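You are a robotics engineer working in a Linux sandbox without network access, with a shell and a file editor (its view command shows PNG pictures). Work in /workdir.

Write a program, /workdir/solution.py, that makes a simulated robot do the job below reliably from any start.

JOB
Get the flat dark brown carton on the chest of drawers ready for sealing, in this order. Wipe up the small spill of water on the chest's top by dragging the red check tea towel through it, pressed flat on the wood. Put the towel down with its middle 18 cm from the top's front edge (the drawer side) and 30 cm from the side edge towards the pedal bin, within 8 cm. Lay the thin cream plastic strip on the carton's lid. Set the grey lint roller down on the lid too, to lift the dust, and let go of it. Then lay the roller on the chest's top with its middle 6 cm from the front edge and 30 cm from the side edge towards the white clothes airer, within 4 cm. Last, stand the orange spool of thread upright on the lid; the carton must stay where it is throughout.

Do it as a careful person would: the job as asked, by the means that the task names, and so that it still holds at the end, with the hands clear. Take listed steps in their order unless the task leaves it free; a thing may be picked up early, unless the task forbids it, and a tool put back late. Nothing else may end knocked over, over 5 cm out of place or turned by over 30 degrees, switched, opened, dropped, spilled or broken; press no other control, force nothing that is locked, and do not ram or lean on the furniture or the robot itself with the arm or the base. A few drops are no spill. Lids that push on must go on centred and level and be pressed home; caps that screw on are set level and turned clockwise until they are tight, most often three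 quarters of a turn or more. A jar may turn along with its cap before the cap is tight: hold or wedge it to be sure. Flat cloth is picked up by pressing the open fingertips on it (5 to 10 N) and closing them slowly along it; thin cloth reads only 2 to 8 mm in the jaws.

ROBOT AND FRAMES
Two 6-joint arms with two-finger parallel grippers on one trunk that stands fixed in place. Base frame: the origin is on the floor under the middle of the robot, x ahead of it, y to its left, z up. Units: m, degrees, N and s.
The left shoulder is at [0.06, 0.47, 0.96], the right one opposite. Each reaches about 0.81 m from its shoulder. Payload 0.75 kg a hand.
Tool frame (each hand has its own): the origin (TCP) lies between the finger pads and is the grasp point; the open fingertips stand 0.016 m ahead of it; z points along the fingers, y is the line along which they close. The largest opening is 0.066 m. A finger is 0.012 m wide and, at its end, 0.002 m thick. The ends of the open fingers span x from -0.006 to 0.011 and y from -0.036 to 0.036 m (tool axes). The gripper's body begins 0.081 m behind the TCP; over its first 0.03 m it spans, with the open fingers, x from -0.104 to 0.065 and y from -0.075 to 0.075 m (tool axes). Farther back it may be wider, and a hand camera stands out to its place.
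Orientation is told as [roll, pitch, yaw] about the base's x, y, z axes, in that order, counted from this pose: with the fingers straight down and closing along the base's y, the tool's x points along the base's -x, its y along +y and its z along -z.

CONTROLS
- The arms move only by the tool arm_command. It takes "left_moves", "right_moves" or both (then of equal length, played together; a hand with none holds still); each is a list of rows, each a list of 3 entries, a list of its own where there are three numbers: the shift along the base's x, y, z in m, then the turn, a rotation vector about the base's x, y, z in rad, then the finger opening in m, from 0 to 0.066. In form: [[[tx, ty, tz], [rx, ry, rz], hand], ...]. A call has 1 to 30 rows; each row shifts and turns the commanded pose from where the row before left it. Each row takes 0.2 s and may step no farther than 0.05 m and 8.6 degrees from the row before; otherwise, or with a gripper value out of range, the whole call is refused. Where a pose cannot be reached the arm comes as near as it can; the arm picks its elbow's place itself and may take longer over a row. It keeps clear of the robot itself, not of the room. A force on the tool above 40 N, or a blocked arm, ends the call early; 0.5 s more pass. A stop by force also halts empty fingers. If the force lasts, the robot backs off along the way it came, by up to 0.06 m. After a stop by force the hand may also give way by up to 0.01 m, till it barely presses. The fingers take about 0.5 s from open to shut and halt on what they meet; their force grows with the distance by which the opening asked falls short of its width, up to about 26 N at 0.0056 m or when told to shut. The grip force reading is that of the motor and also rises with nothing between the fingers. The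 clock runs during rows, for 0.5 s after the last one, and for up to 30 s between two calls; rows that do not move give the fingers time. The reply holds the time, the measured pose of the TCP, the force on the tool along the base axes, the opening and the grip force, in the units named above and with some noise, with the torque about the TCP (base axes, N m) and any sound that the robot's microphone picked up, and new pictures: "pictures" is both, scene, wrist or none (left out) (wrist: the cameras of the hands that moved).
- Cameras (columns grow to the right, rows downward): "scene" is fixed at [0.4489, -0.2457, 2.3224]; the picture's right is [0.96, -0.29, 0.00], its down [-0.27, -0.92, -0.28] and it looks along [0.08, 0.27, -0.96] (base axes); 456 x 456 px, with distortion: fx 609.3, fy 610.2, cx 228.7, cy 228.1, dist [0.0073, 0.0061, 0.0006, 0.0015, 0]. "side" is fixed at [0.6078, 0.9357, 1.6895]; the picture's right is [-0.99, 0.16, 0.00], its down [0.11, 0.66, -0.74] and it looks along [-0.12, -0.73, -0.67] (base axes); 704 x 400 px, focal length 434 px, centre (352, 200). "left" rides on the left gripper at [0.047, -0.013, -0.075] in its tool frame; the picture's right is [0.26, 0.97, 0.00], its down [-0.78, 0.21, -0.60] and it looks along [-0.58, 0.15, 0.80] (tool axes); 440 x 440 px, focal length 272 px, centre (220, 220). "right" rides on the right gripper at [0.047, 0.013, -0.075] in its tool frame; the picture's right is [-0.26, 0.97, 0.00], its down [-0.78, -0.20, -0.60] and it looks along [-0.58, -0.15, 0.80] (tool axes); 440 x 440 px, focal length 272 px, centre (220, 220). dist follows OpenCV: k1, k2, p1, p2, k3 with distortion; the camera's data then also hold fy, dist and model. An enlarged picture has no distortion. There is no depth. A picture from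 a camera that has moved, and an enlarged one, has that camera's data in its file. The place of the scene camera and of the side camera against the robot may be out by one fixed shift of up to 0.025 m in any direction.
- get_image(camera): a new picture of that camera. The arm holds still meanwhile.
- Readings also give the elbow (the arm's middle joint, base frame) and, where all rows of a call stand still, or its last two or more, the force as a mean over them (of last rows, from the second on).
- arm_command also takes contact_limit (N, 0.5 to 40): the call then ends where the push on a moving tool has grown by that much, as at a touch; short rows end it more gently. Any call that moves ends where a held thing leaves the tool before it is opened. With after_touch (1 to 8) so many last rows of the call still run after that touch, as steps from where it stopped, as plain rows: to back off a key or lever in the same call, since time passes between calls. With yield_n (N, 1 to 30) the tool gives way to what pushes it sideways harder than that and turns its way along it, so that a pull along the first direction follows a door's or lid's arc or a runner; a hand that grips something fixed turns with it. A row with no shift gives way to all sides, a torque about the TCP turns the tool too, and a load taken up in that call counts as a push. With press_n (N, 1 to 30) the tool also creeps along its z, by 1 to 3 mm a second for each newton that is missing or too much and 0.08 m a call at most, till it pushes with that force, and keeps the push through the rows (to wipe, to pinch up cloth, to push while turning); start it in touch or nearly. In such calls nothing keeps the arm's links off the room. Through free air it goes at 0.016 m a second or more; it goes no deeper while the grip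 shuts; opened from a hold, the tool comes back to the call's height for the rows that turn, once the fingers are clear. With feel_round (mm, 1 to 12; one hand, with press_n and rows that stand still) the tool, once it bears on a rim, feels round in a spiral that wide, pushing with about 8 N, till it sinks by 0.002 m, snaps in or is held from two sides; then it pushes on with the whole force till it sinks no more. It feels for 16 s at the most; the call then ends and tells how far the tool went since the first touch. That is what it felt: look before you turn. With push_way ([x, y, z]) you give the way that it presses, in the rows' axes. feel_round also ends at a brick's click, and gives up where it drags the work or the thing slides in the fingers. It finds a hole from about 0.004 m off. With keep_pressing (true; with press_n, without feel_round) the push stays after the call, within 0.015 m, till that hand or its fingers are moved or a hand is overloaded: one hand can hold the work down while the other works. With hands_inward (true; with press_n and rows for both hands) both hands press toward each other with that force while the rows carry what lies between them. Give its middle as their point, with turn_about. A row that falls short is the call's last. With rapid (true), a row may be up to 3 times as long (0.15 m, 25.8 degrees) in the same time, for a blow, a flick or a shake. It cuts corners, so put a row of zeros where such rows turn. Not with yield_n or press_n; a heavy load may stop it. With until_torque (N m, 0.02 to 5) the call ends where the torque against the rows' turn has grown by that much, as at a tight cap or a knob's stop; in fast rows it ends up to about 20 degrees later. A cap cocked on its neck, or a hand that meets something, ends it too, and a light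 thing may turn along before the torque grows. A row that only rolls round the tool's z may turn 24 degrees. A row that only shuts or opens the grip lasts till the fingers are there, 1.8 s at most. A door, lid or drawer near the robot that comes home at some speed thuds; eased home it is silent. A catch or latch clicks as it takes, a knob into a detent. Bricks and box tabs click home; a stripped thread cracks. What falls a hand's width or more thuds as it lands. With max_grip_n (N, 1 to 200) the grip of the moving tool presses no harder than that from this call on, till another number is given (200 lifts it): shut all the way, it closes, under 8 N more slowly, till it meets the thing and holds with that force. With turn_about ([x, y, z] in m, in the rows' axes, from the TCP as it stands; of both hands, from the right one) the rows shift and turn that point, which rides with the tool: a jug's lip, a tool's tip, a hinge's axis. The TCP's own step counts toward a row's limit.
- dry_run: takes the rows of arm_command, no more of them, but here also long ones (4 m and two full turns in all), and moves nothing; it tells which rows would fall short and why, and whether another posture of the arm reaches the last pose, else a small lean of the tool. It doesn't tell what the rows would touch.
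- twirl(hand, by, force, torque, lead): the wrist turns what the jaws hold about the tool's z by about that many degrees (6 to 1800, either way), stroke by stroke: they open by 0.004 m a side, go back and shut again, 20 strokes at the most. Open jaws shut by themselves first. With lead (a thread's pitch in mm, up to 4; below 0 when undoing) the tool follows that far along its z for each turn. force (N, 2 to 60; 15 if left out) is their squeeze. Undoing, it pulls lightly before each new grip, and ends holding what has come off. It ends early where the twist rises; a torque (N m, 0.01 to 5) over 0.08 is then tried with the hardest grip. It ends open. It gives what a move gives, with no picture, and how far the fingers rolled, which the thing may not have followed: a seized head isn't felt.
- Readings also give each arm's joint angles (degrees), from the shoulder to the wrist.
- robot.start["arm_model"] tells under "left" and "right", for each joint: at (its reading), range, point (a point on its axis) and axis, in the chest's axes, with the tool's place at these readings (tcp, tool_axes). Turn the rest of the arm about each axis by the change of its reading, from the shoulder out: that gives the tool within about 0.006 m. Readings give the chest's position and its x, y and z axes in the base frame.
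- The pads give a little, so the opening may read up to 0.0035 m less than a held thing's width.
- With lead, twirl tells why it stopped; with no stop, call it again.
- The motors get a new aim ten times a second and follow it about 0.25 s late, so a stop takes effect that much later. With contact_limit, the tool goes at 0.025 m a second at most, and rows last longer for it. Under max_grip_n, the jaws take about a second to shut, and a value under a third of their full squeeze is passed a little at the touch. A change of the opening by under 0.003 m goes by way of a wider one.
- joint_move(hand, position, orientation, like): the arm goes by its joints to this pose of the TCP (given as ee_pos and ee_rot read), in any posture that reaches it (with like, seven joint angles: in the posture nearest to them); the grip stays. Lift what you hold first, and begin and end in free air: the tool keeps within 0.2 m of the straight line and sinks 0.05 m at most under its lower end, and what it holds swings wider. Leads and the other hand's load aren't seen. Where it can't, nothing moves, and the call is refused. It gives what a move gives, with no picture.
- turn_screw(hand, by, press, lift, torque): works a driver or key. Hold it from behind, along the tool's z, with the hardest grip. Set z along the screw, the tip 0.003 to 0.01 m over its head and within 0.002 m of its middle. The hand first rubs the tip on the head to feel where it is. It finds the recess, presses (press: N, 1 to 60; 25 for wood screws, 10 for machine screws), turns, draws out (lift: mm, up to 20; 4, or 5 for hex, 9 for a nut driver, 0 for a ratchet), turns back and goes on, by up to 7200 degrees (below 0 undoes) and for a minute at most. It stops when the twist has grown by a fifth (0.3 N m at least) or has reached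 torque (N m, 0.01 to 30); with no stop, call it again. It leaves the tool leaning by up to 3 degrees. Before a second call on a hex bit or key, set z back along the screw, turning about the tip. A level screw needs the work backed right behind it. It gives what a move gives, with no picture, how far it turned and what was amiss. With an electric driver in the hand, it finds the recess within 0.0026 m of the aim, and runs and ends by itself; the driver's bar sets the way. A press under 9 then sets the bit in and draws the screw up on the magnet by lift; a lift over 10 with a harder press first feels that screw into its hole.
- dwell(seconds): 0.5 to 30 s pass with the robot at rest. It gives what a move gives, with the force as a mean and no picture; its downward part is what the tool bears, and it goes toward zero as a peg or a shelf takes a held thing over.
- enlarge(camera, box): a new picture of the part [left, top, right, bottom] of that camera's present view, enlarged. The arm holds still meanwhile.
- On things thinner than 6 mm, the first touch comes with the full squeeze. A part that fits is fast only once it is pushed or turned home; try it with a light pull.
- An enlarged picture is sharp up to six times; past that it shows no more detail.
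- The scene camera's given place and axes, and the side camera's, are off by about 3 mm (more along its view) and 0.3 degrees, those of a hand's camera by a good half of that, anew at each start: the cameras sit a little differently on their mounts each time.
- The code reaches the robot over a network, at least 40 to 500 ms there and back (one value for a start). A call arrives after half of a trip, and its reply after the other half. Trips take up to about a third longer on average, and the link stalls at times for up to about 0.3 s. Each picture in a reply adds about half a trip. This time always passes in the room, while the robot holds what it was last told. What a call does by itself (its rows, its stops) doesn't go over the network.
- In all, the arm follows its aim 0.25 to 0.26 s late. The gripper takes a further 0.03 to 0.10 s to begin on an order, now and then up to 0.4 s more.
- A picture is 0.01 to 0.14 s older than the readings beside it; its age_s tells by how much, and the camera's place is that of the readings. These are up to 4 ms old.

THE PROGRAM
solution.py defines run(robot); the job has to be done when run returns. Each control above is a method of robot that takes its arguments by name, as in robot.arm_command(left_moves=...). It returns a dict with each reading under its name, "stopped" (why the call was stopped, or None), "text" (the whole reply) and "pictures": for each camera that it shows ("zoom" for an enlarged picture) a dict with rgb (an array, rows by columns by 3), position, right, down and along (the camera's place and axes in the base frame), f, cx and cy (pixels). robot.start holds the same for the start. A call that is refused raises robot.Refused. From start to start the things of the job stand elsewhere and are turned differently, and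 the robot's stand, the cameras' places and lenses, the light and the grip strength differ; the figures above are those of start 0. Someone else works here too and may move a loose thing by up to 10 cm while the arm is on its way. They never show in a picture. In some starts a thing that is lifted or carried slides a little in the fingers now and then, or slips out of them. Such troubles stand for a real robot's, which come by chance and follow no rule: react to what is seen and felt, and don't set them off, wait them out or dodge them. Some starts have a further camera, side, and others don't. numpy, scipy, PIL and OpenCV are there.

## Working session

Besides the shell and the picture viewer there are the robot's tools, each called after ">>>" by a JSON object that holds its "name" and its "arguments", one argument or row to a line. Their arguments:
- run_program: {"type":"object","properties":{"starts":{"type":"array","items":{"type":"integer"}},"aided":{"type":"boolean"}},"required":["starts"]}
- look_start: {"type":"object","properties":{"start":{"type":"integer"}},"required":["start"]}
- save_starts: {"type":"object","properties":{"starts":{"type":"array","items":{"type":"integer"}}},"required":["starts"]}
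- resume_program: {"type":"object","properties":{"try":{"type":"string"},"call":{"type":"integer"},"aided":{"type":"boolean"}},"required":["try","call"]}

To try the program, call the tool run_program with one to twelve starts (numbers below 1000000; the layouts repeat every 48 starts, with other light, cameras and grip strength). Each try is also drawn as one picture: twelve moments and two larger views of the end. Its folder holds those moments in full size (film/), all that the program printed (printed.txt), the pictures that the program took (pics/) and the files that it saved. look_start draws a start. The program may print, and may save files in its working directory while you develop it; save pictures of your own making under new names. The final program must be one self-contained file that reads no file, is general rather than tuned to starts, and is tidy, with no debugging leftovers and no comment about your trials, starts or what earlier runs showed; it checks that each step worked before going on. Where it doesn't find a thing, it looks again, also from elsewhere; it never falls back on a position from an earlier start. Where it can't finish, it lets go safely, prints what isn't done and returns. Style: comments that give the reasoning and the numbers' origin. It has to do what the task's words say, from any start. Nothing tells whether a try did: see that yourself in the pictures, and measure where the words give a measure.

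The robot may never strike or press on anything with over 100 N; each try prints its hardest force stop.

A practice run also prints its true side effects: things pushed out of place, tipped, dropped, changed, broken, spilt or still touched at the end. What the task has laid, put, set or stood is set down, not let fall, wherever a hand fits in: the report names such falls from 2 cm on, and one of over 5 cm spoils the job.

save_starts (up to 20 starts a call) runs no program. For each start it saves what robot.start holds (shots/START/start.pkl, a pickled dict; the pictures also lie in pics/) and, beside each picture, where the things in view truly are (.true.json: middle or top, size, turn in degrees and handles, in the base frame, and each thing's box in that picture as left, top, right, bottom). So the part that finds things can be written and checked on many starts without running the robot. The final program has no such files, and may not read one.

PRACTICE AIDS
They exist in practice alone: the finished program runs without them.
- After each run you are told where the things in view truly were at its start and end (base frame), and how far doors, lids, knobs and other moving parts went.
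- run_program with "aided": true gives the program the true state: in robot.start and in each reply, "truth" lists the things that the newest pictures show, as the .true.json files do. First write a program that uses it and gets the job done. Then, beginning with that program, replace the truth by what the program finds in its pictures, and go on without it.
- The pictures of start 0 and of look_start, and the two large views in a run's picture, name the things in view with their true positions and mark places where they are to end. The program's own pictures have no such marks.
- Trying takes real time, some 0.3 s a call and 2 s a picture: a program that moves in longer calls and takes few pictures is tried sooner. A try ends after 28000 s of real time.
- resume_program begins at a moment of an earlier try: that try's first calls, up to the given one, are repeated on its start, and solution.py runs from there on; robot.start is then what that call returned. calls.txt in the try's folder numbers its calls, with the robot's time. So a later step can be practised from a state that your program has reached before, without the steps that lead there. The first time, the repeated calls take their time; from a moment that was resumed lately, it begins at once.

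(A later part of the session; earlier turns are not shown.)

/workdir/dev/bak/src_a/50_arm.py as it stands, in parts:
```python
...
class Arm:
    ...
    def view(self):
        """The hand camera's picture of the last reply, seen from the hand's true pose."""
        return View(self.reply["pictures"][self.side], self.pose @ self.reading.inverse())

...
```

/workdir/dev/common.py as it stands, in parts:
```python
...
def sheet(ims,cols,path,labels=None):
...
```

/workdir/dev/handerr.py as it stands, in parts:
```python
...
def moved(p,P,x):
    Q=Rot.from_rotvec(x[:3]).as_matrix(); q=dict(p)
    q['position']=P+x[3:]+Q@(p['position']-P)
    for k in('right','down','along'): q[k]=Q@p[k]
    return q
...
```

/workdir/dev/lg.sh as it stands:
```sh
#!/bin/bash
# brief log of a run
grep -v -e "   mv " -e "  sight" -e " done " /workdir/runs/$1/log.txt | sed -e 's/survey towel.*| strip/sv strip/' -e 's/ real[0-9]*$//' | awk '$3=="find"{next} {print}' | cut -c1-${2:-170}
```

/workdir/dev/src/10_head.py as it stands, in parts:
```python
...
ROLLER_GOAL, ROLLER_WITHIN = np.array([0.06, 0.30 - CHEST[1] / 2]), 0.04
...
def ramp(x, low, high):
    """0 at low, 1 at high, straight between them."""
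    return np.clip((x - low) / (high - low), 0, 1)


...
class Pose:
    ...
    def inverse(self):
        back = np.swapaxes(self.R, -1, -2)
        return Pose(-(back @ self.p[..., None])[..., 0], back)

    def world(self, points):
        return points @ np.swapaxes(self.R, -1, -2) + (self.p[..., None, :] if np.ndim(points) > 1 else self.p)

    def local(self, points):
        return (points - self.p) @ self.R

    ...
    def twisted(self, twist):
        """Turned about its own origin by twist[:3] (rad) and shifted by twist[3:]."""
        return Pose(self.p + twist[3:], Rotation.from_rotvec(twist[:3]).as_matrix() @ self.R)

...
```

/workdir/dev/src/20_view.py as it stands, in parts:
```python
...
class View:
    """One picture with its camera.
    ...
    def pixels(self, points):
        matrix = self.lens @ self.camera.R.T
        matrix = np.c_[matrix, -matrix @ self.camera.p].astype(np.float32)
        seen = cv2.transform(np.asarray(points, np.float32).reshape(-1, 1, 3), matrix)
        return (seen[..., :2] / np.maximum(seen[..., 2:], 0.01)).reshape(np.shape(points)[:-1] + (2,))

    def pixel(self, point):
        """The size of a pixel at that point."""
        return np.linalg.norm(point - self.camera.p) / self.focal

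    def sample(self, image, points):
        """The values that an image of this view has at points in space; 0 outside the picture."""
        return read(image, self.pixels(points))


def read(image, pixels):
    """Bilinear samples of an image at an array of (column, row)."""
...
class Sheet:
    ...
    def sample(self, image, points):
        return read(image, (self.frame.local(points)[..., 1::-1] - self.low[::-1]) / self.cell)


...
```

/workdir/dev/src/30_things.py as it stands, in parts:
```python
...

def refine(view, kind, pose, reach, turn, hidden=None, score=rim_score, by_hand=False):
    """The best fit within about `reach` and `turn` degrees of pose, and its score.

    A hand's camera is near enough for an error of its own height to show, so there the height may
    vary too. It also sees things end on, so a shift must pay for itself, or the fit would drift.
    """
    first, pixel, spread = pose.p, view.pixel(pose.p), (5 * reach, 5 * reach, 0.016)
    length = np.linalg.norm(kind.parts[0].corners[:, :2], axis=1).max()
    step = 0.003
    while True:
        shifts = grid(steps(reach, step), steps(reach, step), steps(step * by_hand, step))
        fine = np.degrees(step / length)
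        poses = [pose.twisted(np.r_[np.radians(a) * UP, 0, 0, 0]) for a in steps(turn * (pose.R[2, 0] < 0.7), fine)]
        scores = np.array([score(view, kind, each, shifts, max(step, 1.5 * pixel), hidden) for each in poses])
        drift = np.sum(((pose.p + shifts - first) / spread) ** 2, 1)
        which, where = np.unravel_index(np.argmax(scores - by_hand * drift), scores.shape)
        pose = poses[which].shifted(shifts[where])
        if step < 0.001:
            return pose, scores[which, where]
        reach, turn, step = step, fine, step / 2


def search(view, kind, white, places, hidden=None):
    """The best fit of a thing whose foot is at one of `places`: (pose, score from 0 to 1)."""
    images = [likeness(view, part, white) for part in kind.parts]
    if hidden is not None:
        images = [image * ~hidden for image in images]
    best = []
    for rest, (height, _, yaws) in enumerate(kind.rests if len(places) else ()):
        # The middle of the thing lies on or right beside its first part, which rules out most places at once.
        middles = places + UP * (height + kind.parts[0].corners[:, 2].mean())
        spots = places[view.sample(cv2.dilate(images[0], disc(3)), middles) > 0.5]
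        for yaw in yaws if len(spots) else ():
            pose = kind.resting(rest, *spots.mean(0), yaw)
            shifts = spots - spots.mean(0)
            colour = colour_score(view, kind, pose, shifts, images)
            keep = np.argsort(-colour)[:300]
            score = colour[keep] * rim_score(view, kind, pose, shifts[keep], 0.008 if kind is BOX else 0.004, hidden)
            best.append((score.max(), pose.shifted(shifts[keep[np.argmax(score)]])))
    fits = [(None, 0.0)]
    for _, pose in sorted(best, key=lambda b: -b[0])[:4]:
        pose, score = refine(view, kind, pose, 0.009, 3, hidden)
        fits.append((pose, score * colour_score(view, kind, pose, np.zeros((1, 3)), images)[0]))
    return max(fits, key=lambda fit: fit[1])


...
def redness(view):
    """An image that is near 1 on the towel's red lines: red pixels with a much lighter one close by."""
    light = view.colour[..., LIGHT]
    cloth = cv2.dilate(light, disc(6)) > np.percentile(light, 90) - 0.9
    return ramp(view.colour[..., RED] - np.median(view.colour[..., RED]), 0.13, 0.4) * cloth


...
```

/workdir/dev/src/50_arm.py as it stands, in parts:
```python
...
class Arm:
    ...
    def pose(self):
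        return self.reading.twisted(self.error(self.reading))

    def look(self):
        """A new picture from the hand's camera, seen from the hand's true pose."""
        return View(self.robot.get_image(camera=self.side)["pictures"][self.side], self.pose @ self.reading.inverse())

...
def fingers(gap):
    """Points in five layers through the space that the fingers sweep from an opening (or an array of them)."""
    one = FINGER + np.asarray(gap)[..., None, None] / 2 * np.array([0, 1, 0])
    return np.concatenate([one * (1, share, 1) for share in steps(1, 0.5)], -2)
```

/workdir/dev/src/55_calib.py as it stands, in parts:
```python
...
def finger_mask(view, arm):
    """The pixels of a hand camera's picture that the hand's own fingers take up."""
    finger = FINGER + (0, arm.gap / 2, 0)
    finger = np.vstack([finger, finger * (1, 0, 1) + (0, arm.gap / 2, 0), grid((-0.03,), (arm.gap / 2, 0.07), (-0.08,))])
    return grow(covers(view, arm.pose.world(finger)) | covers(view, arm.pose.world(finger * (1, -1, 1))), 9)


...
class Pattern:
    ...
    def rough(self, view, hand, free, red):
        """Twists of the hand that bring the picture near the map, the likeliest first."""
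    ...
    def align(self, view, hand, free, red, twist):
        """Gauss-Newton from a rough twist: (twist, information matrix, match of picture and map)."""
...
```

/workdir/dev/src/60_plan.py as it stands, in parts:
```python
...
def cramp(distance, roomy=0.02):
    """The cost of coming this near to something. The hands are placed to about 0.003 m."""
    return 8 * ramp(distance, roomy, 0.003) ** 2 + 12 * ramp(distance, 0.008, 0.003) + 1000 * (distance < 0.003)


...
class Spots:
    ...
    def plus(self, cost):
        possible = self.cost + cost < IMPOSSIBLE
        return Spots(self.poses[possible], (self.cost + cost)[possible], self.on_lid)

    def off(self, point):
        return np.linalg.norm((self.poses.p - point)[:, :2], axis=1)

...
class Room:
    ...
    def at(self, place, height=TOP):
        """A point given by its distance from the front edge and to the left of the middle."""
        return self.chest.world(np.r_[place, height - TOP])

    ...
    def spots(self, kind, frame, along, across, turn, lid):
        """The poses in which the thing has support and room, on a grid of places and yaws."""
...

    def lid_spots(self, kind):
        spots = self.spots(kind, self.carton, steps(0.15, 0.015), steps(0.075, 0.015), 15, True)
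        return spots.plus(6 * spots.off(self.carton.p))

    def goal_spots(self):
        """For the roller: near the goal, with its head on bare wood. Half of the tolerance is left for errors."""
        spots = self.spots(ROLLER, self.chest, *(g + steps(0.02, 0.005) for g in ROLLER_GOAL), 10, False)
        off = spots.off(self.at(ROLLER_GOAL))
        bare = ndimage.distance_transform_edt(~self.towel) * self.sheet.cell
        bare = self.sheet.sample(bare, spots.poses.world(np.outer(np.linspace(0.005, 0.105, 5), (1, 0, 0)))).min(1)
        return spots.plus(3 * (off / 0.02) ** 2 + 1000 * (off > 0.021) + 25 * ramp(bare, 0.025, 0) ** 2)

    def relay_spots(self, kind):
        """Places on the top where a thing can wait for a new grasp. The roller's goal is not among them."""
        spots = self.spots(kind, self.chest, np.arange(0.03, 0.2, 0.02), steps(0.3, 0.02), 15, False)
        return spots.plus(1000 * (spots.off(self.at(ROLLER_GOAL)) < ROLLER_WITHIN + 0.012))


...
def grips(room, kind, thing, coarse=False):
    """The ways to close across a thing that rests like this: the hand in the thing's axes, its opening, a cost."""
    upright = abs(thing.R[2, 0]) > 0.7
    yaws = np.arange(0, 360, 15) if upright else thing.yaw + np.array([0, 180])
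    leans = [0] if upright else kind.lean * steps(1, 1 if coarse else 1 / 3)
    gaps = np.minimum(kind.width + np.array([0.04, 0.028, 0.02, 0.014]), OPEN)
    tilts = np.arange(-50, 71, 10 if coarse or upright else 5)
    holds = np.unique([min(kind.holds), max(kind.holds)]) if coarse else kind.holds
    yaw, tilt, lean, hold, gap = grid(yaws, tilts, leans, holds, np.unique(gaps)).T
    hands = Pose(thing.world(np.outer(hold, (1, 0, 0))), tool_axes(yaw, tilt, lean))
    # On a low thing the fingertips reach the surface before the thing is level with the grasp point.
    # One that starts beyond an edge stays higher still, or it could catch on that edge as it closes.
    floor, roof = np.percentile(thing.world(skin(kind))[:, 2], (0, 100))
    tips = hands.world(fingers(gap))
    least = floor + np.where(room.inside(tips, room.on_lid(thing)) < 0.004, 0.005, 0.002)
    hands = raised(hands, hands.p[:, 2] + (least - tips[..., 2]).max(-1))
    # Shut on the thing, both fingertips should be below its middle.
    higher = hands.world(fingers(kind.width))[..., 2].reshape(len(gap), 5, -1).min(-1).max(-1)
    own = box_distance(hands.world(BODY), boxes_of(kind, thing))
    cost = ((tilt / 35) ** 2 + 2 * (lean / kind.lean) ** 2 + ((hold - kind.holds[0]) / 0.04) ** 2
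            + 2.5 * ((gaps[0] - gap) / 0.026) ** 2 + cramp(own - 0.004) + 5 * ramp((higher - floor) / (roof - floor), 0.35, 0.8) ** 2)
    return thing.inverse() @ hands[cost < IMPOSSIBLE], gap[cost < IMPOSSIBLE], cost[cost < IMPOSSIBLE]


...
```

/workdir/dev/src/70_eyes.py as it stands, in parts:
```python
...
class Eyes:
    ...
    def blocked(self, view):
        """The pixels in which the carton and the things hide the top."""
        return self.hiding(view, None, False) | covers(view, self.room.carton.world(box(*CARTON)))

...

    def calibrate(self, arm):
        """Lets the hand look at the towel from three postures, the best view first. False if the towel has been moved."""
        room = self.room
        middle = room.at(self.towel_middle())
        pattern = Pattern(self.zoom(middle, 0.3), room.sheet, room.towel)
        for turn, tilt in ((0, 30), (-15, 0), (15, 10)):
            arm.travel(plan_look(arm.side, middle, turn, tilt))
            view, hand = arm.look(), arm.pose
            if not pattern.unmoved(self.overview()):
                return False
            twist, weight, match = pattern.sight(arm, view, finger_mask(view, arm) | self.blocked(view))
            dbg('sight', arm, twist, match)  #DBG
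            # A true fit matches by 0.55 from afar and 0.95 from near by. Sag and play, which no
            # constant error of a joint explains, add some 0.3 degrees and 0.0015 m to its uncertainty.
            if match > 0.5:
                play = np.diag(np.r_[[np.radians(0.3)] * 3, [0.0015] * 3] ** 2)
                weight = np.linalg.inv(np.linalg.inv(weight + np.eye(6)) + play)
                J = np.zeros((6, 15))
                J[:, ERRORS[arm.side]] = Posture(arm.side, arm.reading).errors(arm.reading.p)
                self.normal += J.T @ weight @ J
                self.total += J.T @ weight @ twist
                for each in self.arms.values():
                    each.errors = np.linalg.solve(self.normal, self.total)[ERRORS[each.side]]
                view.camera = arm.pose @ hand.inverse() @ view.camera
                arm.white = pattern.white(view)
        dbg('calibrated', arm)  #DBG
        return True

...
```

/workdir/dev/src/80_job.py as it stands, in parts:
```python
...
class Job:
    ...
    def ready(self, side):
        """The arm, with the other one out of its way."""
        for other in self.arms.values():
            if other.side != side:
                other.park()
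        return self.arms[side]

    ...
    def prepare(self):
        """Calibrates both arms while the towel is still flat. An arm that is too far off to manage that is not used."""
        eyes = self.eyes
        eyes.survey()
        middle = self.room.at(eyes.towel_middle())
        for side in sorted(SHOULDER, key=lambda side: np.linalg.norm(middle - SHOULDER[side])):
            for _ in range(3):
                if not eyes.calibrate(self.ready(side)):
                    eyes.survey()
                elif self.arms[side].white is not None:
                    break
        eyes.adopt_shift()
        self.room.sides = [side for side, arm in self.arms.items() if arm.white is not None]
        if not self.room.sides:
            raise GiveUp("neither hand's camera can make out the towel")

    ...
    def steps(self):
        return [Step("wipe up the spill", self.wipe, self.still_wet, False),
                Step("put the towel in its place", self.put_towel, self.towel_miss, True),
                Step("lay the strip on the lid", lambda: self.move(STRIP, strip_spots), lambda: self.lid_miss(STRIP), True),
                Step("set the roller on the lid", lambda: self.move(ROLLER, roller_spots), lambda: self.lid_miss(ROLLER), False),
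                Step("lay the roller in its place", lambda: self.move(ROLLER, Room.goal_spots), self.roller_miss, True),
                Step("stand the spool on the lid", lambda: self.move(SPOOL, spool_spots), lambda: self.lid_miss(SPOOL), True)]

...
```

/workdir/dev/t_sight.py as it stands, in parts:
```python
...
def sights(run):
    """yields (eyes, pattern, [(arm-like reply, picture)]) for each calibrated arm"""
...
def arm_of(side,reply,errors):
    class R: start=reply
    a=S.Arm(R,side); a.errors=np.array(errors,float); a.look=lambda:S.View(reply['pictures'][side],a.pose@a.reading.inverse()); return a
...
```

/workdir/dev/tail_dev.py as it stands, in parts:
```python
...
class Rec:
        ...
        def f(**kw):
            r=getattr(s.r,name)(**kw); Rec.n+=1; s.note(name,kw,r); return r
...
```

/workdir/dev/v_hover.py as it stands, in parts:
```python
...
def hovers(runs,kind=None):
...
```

```bash
cd /workdir/dev; for s in 62 65 83 55; do echo == $s; ./lg.sh 028_start$s 200 | awk '/plan strip/{p=1} p' | grep -v -e "sv strip" -e "  over " -e "  down " | head -60; done
```

```text
== 62
 70 120.5 plan strip right  c31 g54 x-73 t32 l12 r0.44/0.58 >[249 -245 81] y45
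 73 158.3   hover strip 90 1.00  moved [4 3 1] err[2 4 1] 0deg tilt0
 76 161.3   hover strip 45 0.99  moved [0 0 1] err[2 4 1] 0deg tilt0
 78 162.9   hover strip 18 0.99  moved [0 0 0] err[2 4 1] 0deg tilt0
 79 164.3   at off(tool) [-2 -2 -1] [9 -195 6]y91.0 t0
 81 167.8   closed 0.0 [24 -194 6]y96.0 t0
 81 167.8   LOST None
 81 167.8 HITCH the strip is not in the hand
 91 177.2 again lay the strip on the lid
 91 177.2 plan strip left  c24 g54 x75 t55 l4 r0.44/0.59 >[219 -244 81] y134
 94 209.6   hover strip 90 0.94 (+0.06@24) moved [6 -6 2] err[4 -4 2] 0deg tilt0
 97 212.4   hover strip 45 0.96  moved [0 0 1] err[4 -4 4] 0deg tilt0
 99 213.9   hover strip 18 0.96  moved [-1 1 1] err[4 -3 4] 0deg tilt0
100 215.3   at off(tool) [1 -0 0] [24 -194 6]y96.0 t0
102 217.8   closed 0.0133 [26 -194 6]y95.0 t1
120 237.3 plan roller left  c31 g66 x64 t54 l24 r0.42/0.56 >[114 -274 101] y105
123 253.6   hover roller 90 0.96  moved [-1 -4 2] err[-3 4 2] -0deg tilt0
128 258.4   hover roller 45 0.82 (+0.04@4) moved [0 -2 -1] err[-3 1 0] -1deg tilt0
130 260.2   hover roller 18 0.93  moved [0 4 2] err[-3 5 2] -0deg tilt0
131 262.0   at off(tool) [-0 -1 -0] [72 224 26]y86.0 t0
133 264.4   closed 0.0508 [72 224 26]y85.0 t0
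151 289.0 plan roller right  c14 g66 x15 t46 l24 r0.52/0.54 >[45 -100 25] y80
154 301.6   hover roller 90 0.85 (+0.03@4) moved [6 1 0] err[3 5 -0] 0deg tilt0
157 304.6   hover roller 45 0.83 (+0.04@3) moved [-1 -2 1] err[2 3 0] 0deg tilt0
159 306.3   hover roller 18 0.83  moved [-1 2 1] err[1 5 1] 0deg tilt0
160 308.0   at off(tool) [-0 -1 -0] [112 -279 101]y104.0 t0
162 310.6   closed 0.0509 [113 -278 101]y105.0 t1
180 333.7 plan spool right  c3 g62 x4 t40 l0 r0.37/0.51 >[128 -289 97] y15
183 343.0   hover spool 90 0.96  moved [7 -2 1] err[4 -2 1] tilt0
186 345.9   hover spool 45 0.91 (+0.04@2) moved [0 0 1] err[4 -2 3] tilt0
188 347.4   hover spool 18 0.86  moved [-2 -1 0] err[1 -3 3] tilt0
189 348.8   at off(tool) [-0 1 1] [30 -359 21]y-124.0 t0
191 351.5   closed 0.0214 [30 -356 22]y-123.0 t0
209 374.1 end real1009 cpu127
== 65
 71 144.5 plan strip left RELAY c29 g54 x67 t30 l0 r0.56/0.55 >[110 -120 6] y180
 74 187.2   hover strip 90 0.99  moved [-2 -2 0] err[-2 -3 0] -0deg tilt0
 77 191.3   hover strip 45 0.98  moved [1 1 0] err[-1 -2 0] -0deg tilt0
 79 193.5   hover strip 18 0.98  moved [1 2 0] err[-0 0 0] -0deg tilt0
 82 197.7   at off(tool) [1 -1 -5] [39 -210 6]y-93.0 t0
 84 201.1   closed 0.0134 [40 -210 6]y-93.0 t0
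106 234.9 again lay the strip on the lid
106 234.9 plan strip right  c9 g54 x-73 t50 l4 r0.55/0.53 >[290 -276 81] y30
109 251.2   hover strip 90 0.99  moved [8 0 1] err[9 -0 1] -1deg tilt0
112 254.8   hover strip 45 0.99  moved [1 0 1] err[10 -0 2] -2deg tilt0
114 257.1   hover strip 18 0.91 (+0.06@4) moved [1 0 1] err[11 -0 3] -1deg tilt0
115 259.0   at off(tool) [0 0 -1] [106 -121 6]y1.0 t0
117 262.3   closed 0.0131 [107 -120 6]y0.0 t2
133 284.3 plan roller left  c31 g66 x60 t50 l0 r0.35/0.58 >[125 -262 101] y120
136 301.8   hover roller 90 0.88  moved [2 -8 5] err[3 -2 5] -0deg tilt0
141 307.9   hover roller 45 0.96  moved [-1 0 1] err[2 -2 5] -0deg tilt0
143 310.4   hover roller 18 0.96  moved [1 1 0] err[3 -1 5] 0deg tilt0
144 312.6   at off(tool) [-0 0 1] [50 232 26]y112.0 t0
146 315.8   closed 0.0499 [50 232 26]y112.0 t0
164 340.8 plan roller left  c12 g66 x63 t52 l16 r0.56/0.49 >[50 -100 25] y70
167 351.3   hover roller 90 0.76 (+0.17@14) moved [0 0 0] err[-0 1 -0] -0deg tilt0
167 351.3 HITCH the roller is not where it was
172 355.1 again lay the roller in its place
172 355.1 plan roller left  c12 g66 x63 t52 l16 r0.56/0.49 >[50 -100 25] y70
175 366.1   hover roller 90 0.80 (+0.14@13) moved [0 0 0] err[-0 1 -0] -0deg tilt0
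178 370.5   hover roller 45 0.80 (+0.14@2) moved [5 2 7] err[4 3 6] -0deg tilt0
180 372.7   hover roller 18 0.97  moved [1 1 1] err[5 4 7] 1deg tilt0
181 375.0   at off(tool) [1 1 -0] [119 -262 101]y119.0 t0
183 378.5   closed 0.0505 [121 -261 101]y119.0 t2
203 406.0 plan spool right  c7 g62 x4 t30 l0 r0.42/0.51 >[110 -307 97] y30
206 417.8   hover spool 90 0.93  moved [6 4 1] err[7 1 1] tilt0
210 423.1   hover spool 45 0.92  moved [2 2 1] err[8 3 2] tilt0
212 425.3   hover spool 18 0.91  moved [1 -1 1] err[9 2 3] tilt0
213 427.2   at off(tool) [0 -1 -1] [39 -345 21]y-79.0 t0
215 430.4   closed 0.0208 [39 -346 22]y-79.0 t1
234 453.4 end real1049 cpu108
== 83
 53  95.1 plan strip left RELAY c20 g54 x30 t35 l4 r0.51/0.51 >[90 -40 6] y-150
 56 136.5   hover strip 90 0.98  moved [-2 -2 0] err[-1 1 0] -0deg tilt0
 60 140.5   hover strip 45 0.99  moved [0 0 0] err[-1 1 0] -0deg tilt0
 62 142.2   hover strip 18 0.99  moved [0 0 -1] err[-1 1 -1] -0deg tilt0
 64 144.6   at off(tool) [2 0 -1] [23 -198 6]y96.0 t0
 66 147.3   closed 0.0131 [24 -198 7]y95.0 t6
 87 174.8 again lay the strip on the lid
 87 174.8 plan strip right  c16 g54 x-71 t60 l4 r0.56/0.51 >[179 -332 81] y-14
 90 188.7   hover strip 90 0.93  moved [-2 2 0] err[-3 6 -6] 0deg tilt4
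 93 191.6   hover strip 45 0.87  moved [1 -1 1] err[-2 5 -5] -0deg tilt4
 95 193.2   hover strip 18 0.74 (+0.04@11) moved [0 0 0] err[-2 5 -5] -0deg tilt4
 95 193.2 HITCH the strip is not where it was
101 198.6 again lay the strip on the lid
101 198.6 plan strip right  c16 g54 x-71 t60 l4 r0.56/0.51 >[179 -332 81] y-14
104 212.3   hover strip 90 0.92  moved [2 4 -1] err[1 7 -7] 0deg tilt4
107 215.2   hover strip 45 0.88  moved [1 -1 1] err[1 7 -6] -0deg tilt4
109 216.8   hover strip 18 0.75 (+0.06@11) moved [0 0 0] err[1 7 -6] -0deg tilt4
110 218.2   at off(tool) [-0 -1 1] [86 -42 12]y-150.0 t4
112 221.2   closed 0.0129 [87 -42 11]y-151.0 t4
131 247.7 plan roller left  c32 g66 x61 t43 l16 r0.44/0.59 >[162 -259 101] y151
134 265.2   hover roller 90 1.00  moved [-2 5 1] err[-1 5 1] 0deg tilt0
137 268.3   hover roller 45 0.99  moved [1 0 1] err[-1 5 2] 0deg tilt0
139 270.2   hover roller 18 0.96  moved [0 0 1] err[-1 5 3] 0deg tilt0
141 272.8   at off(tool) [-2 0 -1] [59 259 26]y-91.0 t0
143 275.3   closed 0.0507 [59 259 26]y-91.0 t0
161 297.7 plan roller left  c11 g66 x60 t55 l0 r0.56/0.47 >[50 -100 25] y80
164 306.9   hover roller 90 0.92  moved [3 0 4] err[2 4 4] -0deg tilt0
167 310.2   hover roller 45 0.94  moved [0 0 2] err[2 4 6] 0deg tilt0
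169 312.1   hover roller 18 0.98  moved [0 0 -1] err[2 4 5] 1deg tilt0
170 313.7   at off(tool) [-1 -2 0] [158 -260 101]y151.0 t0
172 316.9   closed 0.0504 [158 -259 101]y151.0 t0
191 341.7 plan spool right  c5 g62 x4 t50 l0 r0.41/0.52 >[132 -259 97] y46
194 352.7   hover spool 90 0.99  moved [3 4 1] err[4 6 2] tilt0
197 356.1   hover spool 45 0.97  moved [-1 0 0] err[4 6 2] tilt0
200 358.7   hover spool 18 0.78  moved [2 0 1] err[5 6 3] tilt0
202 360.9   at off(tool) [1 -1 2] [17 -352 21]y36.0 t0
204 363.7   closed 0.0211 [17 -352 22]y36.0 t0
222 388.4 end real968 cpu110
== 55
 72 126.6 plan strip right  c17 g42 x-50 t28 l12 r0.42/0.56 >[233 -275 81] y45
 75 150.8   hover strip 90 0.92 (+0.04@12) moved [2 2 1] err[1 0 1] -1deg tilt0
 78 154.0   hover strip 45 0.89 (+0.07@6) moved [-1 6 0] err[1 6 1] -1deg tilt0
 80 155.5   hover strip 18 0.94  moved [0 0 -1] err[1 6 -0] -0deg tilt0
 81 156.7   at off(tool) [1 -1 -0] [11 -200 6]y-85.0 t0
 83 159.3   closed 0.0139 [12 -200 6]y-84.0 t0
101 178.6 plan roller left RELAY c16 g66 x50 t26 l8 r0.39/0.52 >[50 -20 25] y91
104 192.5   hover roller 90 0.94  moved [0 -1 0] err[-4 6 -1] -0deg tilt0
107 195.2   hover roller 45 0.91  moved [0 0 1] err[-4 6 0] -0deg tilt0
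109 196.7   hover roller 18 0.88  moved [0 1 -1] err[-4 7 -1] -0deg tilt0
110 198.1   at off(tool) [-0 2 -0] [34 221 26]y100.0 t0
112 201.0   closed 0.0493 [34 221 26]y100.0 t0
131 220.7 again set the roller on the lid
131 220.7 plan roller right  c14 g65 x16 t38 l24 r0.55/0.48 >[127 -303 101] y60
134 231.3   hover roller 90 0.78  moved [5 2 1] err[3 8 0] 0deg tilt0
137 234.1   hover roller 45 0.80  moved [0 -2 1] err[3 7 2] 2deg tilt0
139 235.7   hover roller 18 0.70 (+0.05@1) moved [0 0 -1] err[3 7 1] 0deg tilt0
140 237.0   at off(tool) [-0 -1 1] [54 -27 26]y90.0 t0
142 239.7   closed 0.051 [60 -26 26]y90.0 t17
160 258.6 plan roller right  c6 g65 x19 t29 l16 r0.52/0.53 >[50 -100 25] y71
162 266.9   hover roller 90 0.82  moved [0 2 1] err[3 7 0] 1deg tilt18
165 270.1   hover roller 45 0.79  moved [0 -1 1] err[3 6 1] 1deg tilt18
167 271.8   hover roller 18 0.76  moved [0 -1 1] err[3 6 2] 1deg tilt18
168 273.3   at off(tool) [1 2 1] [131 -310 101]y59.0 t18
170 276.2   closed 0.0504 [133 -310 101]y59.0 t20
196 296.0 plan spool right  c7 g62 x4 t20 l0 r0.42/0.54 >[128 -289 97] y30
199 310.8   hover spool 90 0.90  moved [0 0 0] err[0 2 0] tilt0
202 314.3   hover spool 45 0.90  moved [-2 0 -1] err[-1 2 -0] tilt0
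204 315.7   hover spool 18 0.93  moved [0 0 1] err[-1 2 0] tilt0
205 316.9   at off(tool) [0 -1 -0] [48 -344 21]y-98.0 t0
207 319.8   closed 0.0206 [48 -347 21]y-98.0 t0
225 338.0 end real878 cpu90
```

```bash
cd /workdir/dev; grep -e sight -e " cal " /workdir/runs/028_start58/log.txt | cut -c1-150; echo; for f in /workdir/runs/02[78]_start*/log.txt; do echo $f $(grep -e "sight right" $f | awk '{print $NF}' | tr '\n' ' ') L $(grep -e "sight left" $f | awk '{print $NF}' | tr '\n' ' '); done | sed 's/.workdir.runs.//; s/.log.txt//'; cat t_sight.py
```

```text
 10  17.7   sight left [ 5.2 -2.2  0. ] [-16 -2 7] 0.90
 13  21.8   sight left [ 5.4 -1.9  1.2] [-16 -1 3] 0.95
 16  25.6   sight left [ 5.6 -1.5  1.1] [-15 -1 4] 0.96
 16  25.6   cal [-0.6, -0.4, -0.2, 5.6, -1.3, -0.2, -19.2, -15.5, 0.7] shift [-12 -4 0]
 21  35.0   sight right [-1.8 -0.6  1.7] [-10 -1 1] 0.40
 24  38.3   sight right [-1.2 -0.3  1.6] [-20 -8 1] 0.45
 27  41.9   sight right [-1.5 -1.   1.8] [-12 -2 1] 0.48
 27  41.9   cal [0.0, 0.0, 0.0, 0.0, 0.0, 0.0, -19.2, -15.5, 0.7] shift [-12 -4 0]
 31  46.4   sight right [-1.7 -0.9  1.7] [-13 -3 1] 0.50
 34  50.1   sight right [-1.3 -0.3  1.6] [-18 -7 2] 0.41
 37  54.2   sight right [-1.5 -1.1  1.8] [-12 -4 1] 0.48
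 37  54.2   cal [0.0, 0.0, 0.0, 0.0, 0.0, 0.0, -19.2, -15.5, 0.7] shift [-12 -4 0]
 41  58.0   sight right [-1.7 -0.9  1.7] [-12 -2 0] 0.47
 44  62.2   sight right [-1.2 -0.3  1.5] [-21 -9 2] 0.43
 47  66.1   sight right [-1.6 -1.   1.8] [-13 -3 1] 0.48
 47  66.1   cal [0.0, 0.0, 0.0, 0.0, 0.0, 0.0, -19.2, -15.5, 0.7] shift [-12 -4 0]

027_start22 0.71 0.24 0.11 L 0.96 0.91 0.95
027_start23 0.86 0.82 0.77 L 0.94 0.92 0.95
027_start24 0.78 0.78 0.72 L 0.95 0.92 0.95
027_start27 0.97 0.95 0.96 L 0.74 0.76 0.79
027_start28 0.62 0.72 0.62 L 0.96 0.93 0.97
027_start29 0.78 0.79 0.76 L 0.98 0.95 0.97
027_start30 0.69 0.77 0.67 L 0.92 0.92 0.94
027_start32 0.81 0.73 0.71 L 0.97 0.95 0.96
027_start33 0.82 0.79 0.71 L 0.92 0.91 0.93
027_start34 0.76 0.77 0.69 L 0.97 0.96 0.98
027_start54 0.77 0.87 0.79 L 0.93 0.95 0.95
027_start60 0.87 0.86 0.85 L 0.92 0.91 0.93
028_start22 0.72 0.72 0.70 L 0.91 0.96 0.96
028_start29 0.76 0.85 0.77 L 0.95 0.98 0.96
028_start49 0.83 0.90 0.75 L 0.90 0.91 0.92
028_start50 0.85 0.89 0.83 L 0.90 0.92 0.94
028_start55 0.82 0.86 0.78 L 0.90 0.85 0.90
028_start56 0.65 0.74 0.59 L 0.90 0.93 0.92
028_start57 0.65 0.74 0.60 L 0.89 0.93 0.94
028_start58 0.40 0.45 0.48 0.50 0.41 0.48 0.47 0.43 0.48 L 0.90 0.95 0.96
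028_start61 0.89 0.92 0.93 L 0.67 0.59 0.73
028_start62 0.67 0.74 0.61 L 0.95 0.97 0.97
028_start65 0.54 0.66 0.54 L 0.91 0.95 0.95
028_start83 0.79 0.82 0.68 L 0.90 0.93 0.94
from common import *; import build,time,sys; S=build.module()
np.set_printoptions(precision=1,suppress=True,linewidth=200)
def sights(run):
    """yields (eyes, pattern, [(arm-like reply, picture)]) for each calibrated arm"""
    log=pickle.load(open(f'/workdir/runs/{run}/log.pkl','rb')); out=[]; E=None
    for i,(name,n,T,r) in enumerate(log):
        if name=='survey' and E is None:
            E=S.Eyes.__new__(S.Eyes); E.room=S.Room(S.Pose(*r['chest'])); E.move=S.Pose(r['move'],np.eye(3)); E.white=r['white']
            sc=[x[3]['pictures']['scene'] for x in log[:i] if x[0]=='get_image'][-1]; E.scene=S.View(sc,E.move); E.room.towel=S.find_towel(E.scene,E.room.sheet)[0]
            sh=E.room.chest.p-(np.array(T['chest of drawers top']['top'])-[0.223,0,0]); P=lambda n:S.flat(*(T[n]['centre']+sh),T[n]['yaw'])
            E.room.carton=P('brown carton'); E.room.things={S.STRIP:P('plastic strip'),S.ROLLER:P('lint roller'),S.SPOOL:S.SPOOL.resting(0,*(T['thread spool']['centre']+sh)[:2],0.95,0)}; E.shift=sh
        if name=='enlarge' and E is not None: z=r['pictures']['zoom']
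        if name=='get_image' and 'scene' not in r['pictures']: pic=r['pictures']
        if name=='sight':
            out.append((r['side'],S.Pattern(S.View(z,E.move),E.room.sheet,E.room.towel),dict(r['reply'],pictures=pic),r['errors']))
    return E,out,log
def arm_of(side,reply,errors):
    class R: start=reply
    a=S.Arm(R,side); a.errors=np.array(errors,float); a.look=lambda:S.View(reply['pictures'][side],a.pose@a.reading.inverse()); return a
if __name__=='__main__':
    ims=[]
    for run in sys.argv[1:]:
        E,out,log=sights(run)
        for side,pat,reply,err in out[3:]:
            a=arm_of(side,reply,np.r_[np.zeros(6),out[3][3][6:]]); v=a.look(); hid=S.finger_mask(v,a)|E.blocked(v)
            x,W,m=pat.sight(a,v,hid); sd=np.sqrt(np.diag(np.linalg.inv(W+np.eye(6))))
            print(run,side,np.degrees(x[:3]),x[3:]*1000,round(m,2),'sd',np.degrees(sd[:3]),sd[3:]*1000)
            v=S.View(reply['pictures'][side],a.reading.twisted(x)@a.reading.inverse())
            im=reply['pictures'][side]['rgb'].copy(); im[hid]=im[hid]//2+np.array([0,0,90],np.uint8)
            q=np.round(v.pixels(pat.cells[pat.lines>0.7])).astype(int); q=q[(q>=0).all(1)&(q<440).all(1)]; im[q[:,1],q[:,0]]=(0,255,0)
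            cv2.polylines(im,[np.round(v.pixels(E.room.carton.world(S.BOX.parts[0].corners[[0,2,6,4]]))).astype(np.int32)],True,(255,255,0),1); ims.append(im)
    sheet(ims,3,'../v/t.png')
```

```bash
cd /workdir/dev; cat > t_false.py <<'EOF'
from t_sight import *
import glob
runs=[f.split('/')[-2] for p in sys.argv[1:] for f in sorted(glob.glob(f'/workdir/runs/{p}*/log.pkl'))]
for run in runs:
    E,out,log=sights(run); res=[]
    for side,pat,reply,err in out[3:6]:
        a=arm_of(side,reply,np.r_[np.zeros(6),out[3][3][6:]]); v=a.look(); hid=S.finger_mask(v,a)|E.blocked(v)
        hand,free,red=a.pose,np.float32(~hid),S.redness(v)
        rng=np.random.default_rng(0)
        starts=[np.zeros(6),*pat.rough(v,hand,free,red)]+[np.r_[np.radians(rng.uniform(-7,7,3)),rng.uniform(-.02,.02,2),0] for _ in range(6)]
        fits=sorted((pat.align(v,hand,free,red,s) for s in starts),key=lambda f:-f[2]); b=fits[0]
        cam=lambda t:S.View(reply['pictures'][side],hand.twisted(t)@a.reading.inverse()).pixels(pat.cells[pat.towel][::50])
        false=[f[2] for f in fits if np.linalg.norm(cam(f[0])-cam(b[0]),axis=1).mean()>4]
        res.append((round(b[2],2),round(max(false+[0]),2)))
    print(run,side,[(float(a),float(b)) for a,b in res],flush=True)
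EOF
timeout 560 python t_false.py 028
```

```text
028_start22 right [(0.72, 0.45), (0.75, 0.39), (0.71, 0.31)]
028_start29 right [(0.76, 0.62), (0.85, 0.42), (0.77, 0.54)]
028_start49 right [(0.83, 0.63), (0.9, 0.74), (0.75, 0.43)]
028_start50 right [(0.85, 0.71), (0.89, 0.76), (0.83, 0.67)]
028_start55 right [(0.82, 0.67), (0.86, 0.72), (0.78, 0.65)]
028_start56 right [(0.65, 0.57), (0.74, 0.64), (0.6, 0.53)]
028_start57 right [(0.65, 0.51), (0.74, 0.48), (0.6, 0.52)]
028_start58 right [(0.38, 0.26), (0.47, 0.23), (0.47, 0.34)]
028_start61 left [(0.67, 0.5), (0.59, 0.41), (0.73, 0.42)]
028_start62 right [(0.67, 0.55), (0.73, 0.62), (0.62, 0.54)]
028_start65 right [(0.54, 0.48), (0.66, 0.57), (0.54, 0.51)]
028_start83 right [(0.79, 0.68), (0.82, 0.67), (0.68, 0.59)]
```

```bash
cd /workdir/dev; cp -r src bak/src_f; cat t_plan.py; python - <<'EOF'
import re
def sub(f,a,b):
    s=open(f).read(); assert s.count(a)==1,(f,a,s.count(a)); open(f,'w').write(s.replace(a,b))
sub('src/70_eyes.py','''    def calibrate(self, arm):
        """Lets the hand look at the towel from three postures, the best view first. False if the towel has been moved."""''',
'''    def calibrate(self, arm, least):
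        """Lets the hand look at the towel from three postures and uses the pictures that match its map by `least`.

        False if the towel has been moved meanwhile.
        """''')
sub('src/70_eyes.py','''            # A true fit matches by 0.55 from afar and 0.95 from near by. Sag and play, which no
            # constant error of a joint explains, add some 0.3 degrees and 0.0015 m to its uncertainty.
            if match > 0.5:
''','''            if match > least:
                # Sag and play, which no constant error of a joint explains, add some 0.3 degrees and 0.0015 m of doubt.
''')
sub('src/80_job.py','''            for _ in range(3):
                if not eyes.calibrate(self.ready(side)):''','''            # A true fit matches by 0.95 from near by, but by as little as 0.4 in a blurred picture from afar.
            for least in (0.5, 0.4, 0.33):
                if not eyes.calibrate(self.ready(side), least):''')
sub('src/60_plan.py','''    # Shut on the thing, both fingertips should be below its middle.
    higher = hands.world(fingers(kind.width))[..., 2].reshape(len(gap), 5, -1).min(-1).max(-1)
''','''    # Shut on the thing, both fingertips should be below its middle. One that is near its top may pass over it.
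    higher = (hands.world(fingers(kind.width))[..., 2].reshape(len(gap), 5, -1).min(-1).max(-1) - floor) / (roof - floor)
''')
sub('src/60_plan.py','''cramp(own - 0.004) + 5 * ramp((higher - floor) / (roof - floor), 0.35, 0.8) ** 2)''','''cramp(own - 0.004)
            + 5 * ramp(higher, 0.35, 0.8) ** 2 + 25 * ramp(higher, 0.75, 1))''')
sub('src/60_plan.py','''        bare = ndimage.distance_transform_edt(~self.towel) * self.sheet.cell
        bare = self.sheet.sample(bare, spots.poses.world(np.outer(np.linspace(0.005, 0.105, 5), (1, 0, 0)))).min(1)
        return spots.plus(3 * (off / 0.02) ** 2 + 1000 * (off > 0.021) + 25 * ramp(bare, 0.025, 0) ** 2)
''','''        return spots.plus(3 * (off / 0.02) ** 2 + 1000 * (off > 0.021) + 25 * self.on_cloth(spots.poses, 0.005, 0.105))
''')
sub('src/60_plan.py','''    def lid_spots(self, kind):''','''    def on_cloth(self, poses, start, end):
        """1 where a stretch of a thing's axis meets the towel, falling to 0 at a roller's radius from it."""
        bare = ndimage.distance_transform_edt(~self.towel) * self.sheet.cell
        axis = np.clip(self.chest.local(poses.world(np.outer(np.linspace(start, end, 7), (1, 0, 0)))), (0, -0.4, 0), np.inf)
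        return ramp(self.sheet.sample(bare, self.chest.world(axis)).min(1), 0.025, 0) ** 2

    def lid_spots(self, kind):''')
sub('src/60_plan.py','''        return spots.plus(1000 * (spots.off(self.at(ROLLER_GOAL)) < ROLLER_WITHIN + 0.012))''',
'''        at_goal = spots.off(self.at(ROLLER_GOAL)) < ROLLER_WITHIN + 0.012
        return spots.plus(1000 * at_goal + 8 * self.on_cloth(spots.poses, min(kind.feet), max(kind.feet)))''')
sub('src/30_things.py','''    first, pixel, spread = pose.p, view.pixel(pose.p), (5 * reach, 5 * reach, 0.016)
''','''    first, pixel, spread = pose.p, view.pixel(pose.p), (5 * reach, 5 * reach, max(2.2 * reach, 0.016))
''')
sub('src/30_things.py','''steps(step * by_hand, step))''','''steps(by_hand * max(step, reach / 2), step))''')
EOF
grep -n "on_cloth" -A5 src/60_plan.py | head -40
```

```text
from common import *; import build,time,sys; S=build.module()
def room_of(T,O=None):
    O0=np.array(T['chest of drawers top']['top'])-[0.223,0,0]; sh=np.zeros(3) if O is None else np.r_[O,0.95]-O0; r=S.Room(S.flat(*(O0+sh),0)); r.sides=['left','right']
    P=lambda n:S.flat(*(T[n]['centre']+sh),T[n]['yaw'])
    r.carton=P('brown carton'); r.things={S.STRIP:P('plastic strip'),S.ROLLER:P('lint roller'),S.SPOOL:S.SPOOL.resting(0,*(T['thread spool']['centre']+sh)[:2],0.95,0)}
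    f=r.sheet.flat; r.towel=(f[...,0]>0.085)&(f[...,0]<0.385)&(f[...,1]>-0.07)&(f[...,1]<0.35)
    return r
def say(r,k,p):
    h=r.things[k]@p.grip; g=p.target@p.grip; z=h.R[:,2]; t=r.chest.local(p.target.p)
    return f"{k.name[:3]} {p.side[0]} c{p.cost:.0f} g{p.gap*1000:.0f} x{p.grip.p[0]*1000:.0f} t{np.degrees(np.arccos(-z[2]))*np.sign(-h.R[2,0]+1e-9):.0f} l{abs(np.degrees(np.arcsin(h.R[2,1]))):.0f} r{S.Posture(p.side,h).reach*100:.0f}/{S.Posture(p.side,g).reach*100:.0f}"+(f" >{t[0]*100:.0f},{t[1]*100:.0f},{p.target.yaw:.0f}" if VERB else '')
VERB=False
def simulate(r,skip=2):
    o=[]
    class E: room=r
    j=S.Job.__new__(S.Job); j.eyes=E; j.ready=lambda s:None; j.relayed=None
    def pick(arm,k,p): o.append(say(r,k,p)); j.k=k
    def down(t): r.things[j.k]=t
    j.pick,j.set_down=pick,down
    try:
        for st in j.steps()[skip:]:
            for n in range(4):
                if st.attempt(): break
                o[-1]='RELAY '+o[-1]
    except S.GiveUp as e: o.append('FAIL '+str(e))
    return o
if __name__=='__main__':
  for a in (range(36) if len(sys.argv)<2 else sys.argv[1:]):
    a=str(a).split(','); s=int(a[0]); d,T=load(s); t=time.time(); r=room_of(T,list(map(float,a[1:])) or None)
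    print(s,' '.join(f'{x:.2f}' for x in r.chest.p[:2]),' | '.join(simulate(r)),f'{time.time()-t:.0f}s',flush=True)
111:    def on_cloth(self, poses, start, end):
112-        """1 where a stretch of a thing's axis meets the towel, falling to 0 at a roller's radius from it."""
113-        bare = ndimage.distance_transform_edt(~self.towel) * self.sheet.cell
114-        axis = np.clip(self.chest.local(poses.world(np.outer(np.linspace(start, end, 7), (1, 0, 0)))), (0, -0.4, 0), np.inf)
115-        return ramp(self.sheet.sample(bare, self.chest.world(axis)).min(1), 0.025, 0) ** 2
116-
--
125:        return spots.plus(3 * (off / 0.02) ** 2 + 1000 * (off > 0.021) + 25 * self.on_cloth(spots.poses, 0.005, 0.105))
126-
127-    def relay_spots(self, kind):
128-        """Places on the top where a thing can wait for a new grasp. The roller's goal is not among them."""
129-        spots = self.spots(kind, self.chest, np.arange(0.03, 0.2, 0.02), steps(0.3, 0.02), 15, False)
130-        at_goal = spots.off(self.at(ROLLER_GOAL)) < ROLLER_WITHIN + 0.012
131:        return spots.plus(1000 * at_goal + 8 * self.on_cloth(spots.poses, min(kind.feet), max(kind.feet)))
132-
133-
134-@dataclass
135-class Plan:
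136-    side: str
```

```bash
cd /workdir/dev; python - <<'EOF'
def sub(f,a,b):
    s=open(f).read(); assert s.count(a)==1,(f,a,s.count(a)); open(f,'w').write(s.replace(a,b))
sub('src/60_plan.py','''        axis = np.clip(self.chest.local(poses.world(np.outer(np.linspace(start, end, 7), (1, 0, 0)))), (0, -0.4, 0), np.inf)
        return ramp(self.sheet.sample(bare, self.chest.world(axis)).min(1), 0.025, 0) ** 2
''','''        axis = poses.world(np.outer(np.linspace(start, end, 7), (1, 0, 0)))
        return ramp(self.sheet.sample(bare, axis).min(1), 0.025, 0) ** 2
''')
EOF
cat > t_z.py <<'EOF'
from v_hover import *
import glob,inspect
src=open('bak/src_f/30_things.py').read(); old_src=src[src.index('def refine'):src.index('def search')]
ns=dict(S.__dict__); exec(old_src,ns); old_refine=ns['refine']
runs=[f.split('/')[-2] for p in sys.argv[1:] for f in sorted(glob.glob(f'/workdir/runs/{p}*/log.pkl'))]; n0=0
for run,n,T,r,arm,k,old in hovers(runs):
    if r['dist']<0.08: continue
    v=arm.view(); h=S.finger_mask(v,arm); n0+=1
    o=[f(v,k,old,x,3,h,S.edge_score,True) for f,x in((old_refine,0.009),(S.refine,0.009),(old_refine,0.03),(S.refine,0.03))]
    d=[np.round((p.p-old.p)*1000).astype(int).tolist() for p,s in o]
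    if max(np.linalg.norm(o[0][0].p-p.p) for p,s in o[1:])>0.004: print(run,n,k.name,[(x,round(float(s),2)) for x,(p,s) in zip(d,o)],flush=True)
print(n0)
EOF
timeout 570 python t_z.py 028
```

```text
028_start29 73 strip [([1, 3, 0], 1.0), ([1, 3, 0], 1.0), ([1, 3, 0], 1.0), ([2, 5, -4], 1.0)]
028_start29 87 strip [([2, 2, 0], 0.94), ([2, 2, 0], 0.94), ([2, 2, 0], 0.94), ([5, 13, -7], 0.99)]
028_start50 56 strip [([-2, -2, 1], 0.99), ([-2, -2, 1], 0.99), ([-2, 5, -1], 0.99), ([-1, 8, -3], 1.0)]
028_start50 177 spool [([-3, 0, 1], 0.91), ([-3, 0, 1], 0.91), ([-3, 0, 1], 0.91), ([5, 5, -6], 0.91)]
028_start55 75 strip [([2, 2, 1], 0.92), ([2, 2, 1], 0.92), ([1, 14, -1], 0.96), ([2, 16, -3], 0.98)]
028_start56 114 roller [([0, -6, 1], 0.84), ([0, -6, 2], 0.84), ([0, -7, 1], 0.84), ([0, -3, 5], 0.84)]
028_start56 146 roller [([2, 1, 1], 0.81), ([2, 1, 1], 0.81), ([2, 1, 1], 0.81), ([-1, -2, 7], 0.71)]
028_start58 170 spool [([1, 2, -1], 0.62), ([3, 2, -2], 0.64), ([25, -1, 1], 0.97), ([25, -1, 1], 0.97)]
028_start58 201 spool [([13, -2, 4], 0.82), ([11, -1, 5], 0.85), ([28, -12, -1], 0.97), ([26, -10, 1], 0.93)]
028_start62 94 strip [([6, -6, 2], 0.94), ([5, -5, 5], 0.99), ([8, -18, 2], 0.98), ([5, -3, 6], 1.0)]
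028_start62 154 roller [([6, 1, 0], 0.85), ([6, 0, 1], 0.85), ([6, 1, 0], 0.85), ([4, -2, 5], 0.88)]
028_start62 183 spool [([7, -2, 1], 0.96), ([7, -2, 1], 0.96), ([9, -1, -1], 0.96), ([3, -2, 4], 0.97)]
028_start65 109 strip [([8, 0, 1], 0.99), ([7, 0, 2], 0.99), ([12, -1, 0], 1.0), ([10, -1, 1], 1.0)]
028_start65 167 roller [([6, 1, 5], 0.92), ([6, 1, 5], 0.92), ([15, -11, 3], 0.76), ([5, 2, 6], 0.93)]
028_start83 90 strip [([-2, 2, 0], 0.93), ([2, 4, -1], 0.92), ([2, 5, -1], 0.92), ([6, 8, 7], 0.92)]
028_start83 104 strip [([-1, 2, 1], 0.9), ([0, 3, 1], 0.91), ([2, 4, -1], 0.92), ([4, 6, 9], 0.93)]
028_start83 194 spool [([3, 4, 1], 0.99), ([3, 4, 1], 0.99), ([6, 4, -1], 0.96), ([16, 3, -4], 0.94)]
63
```

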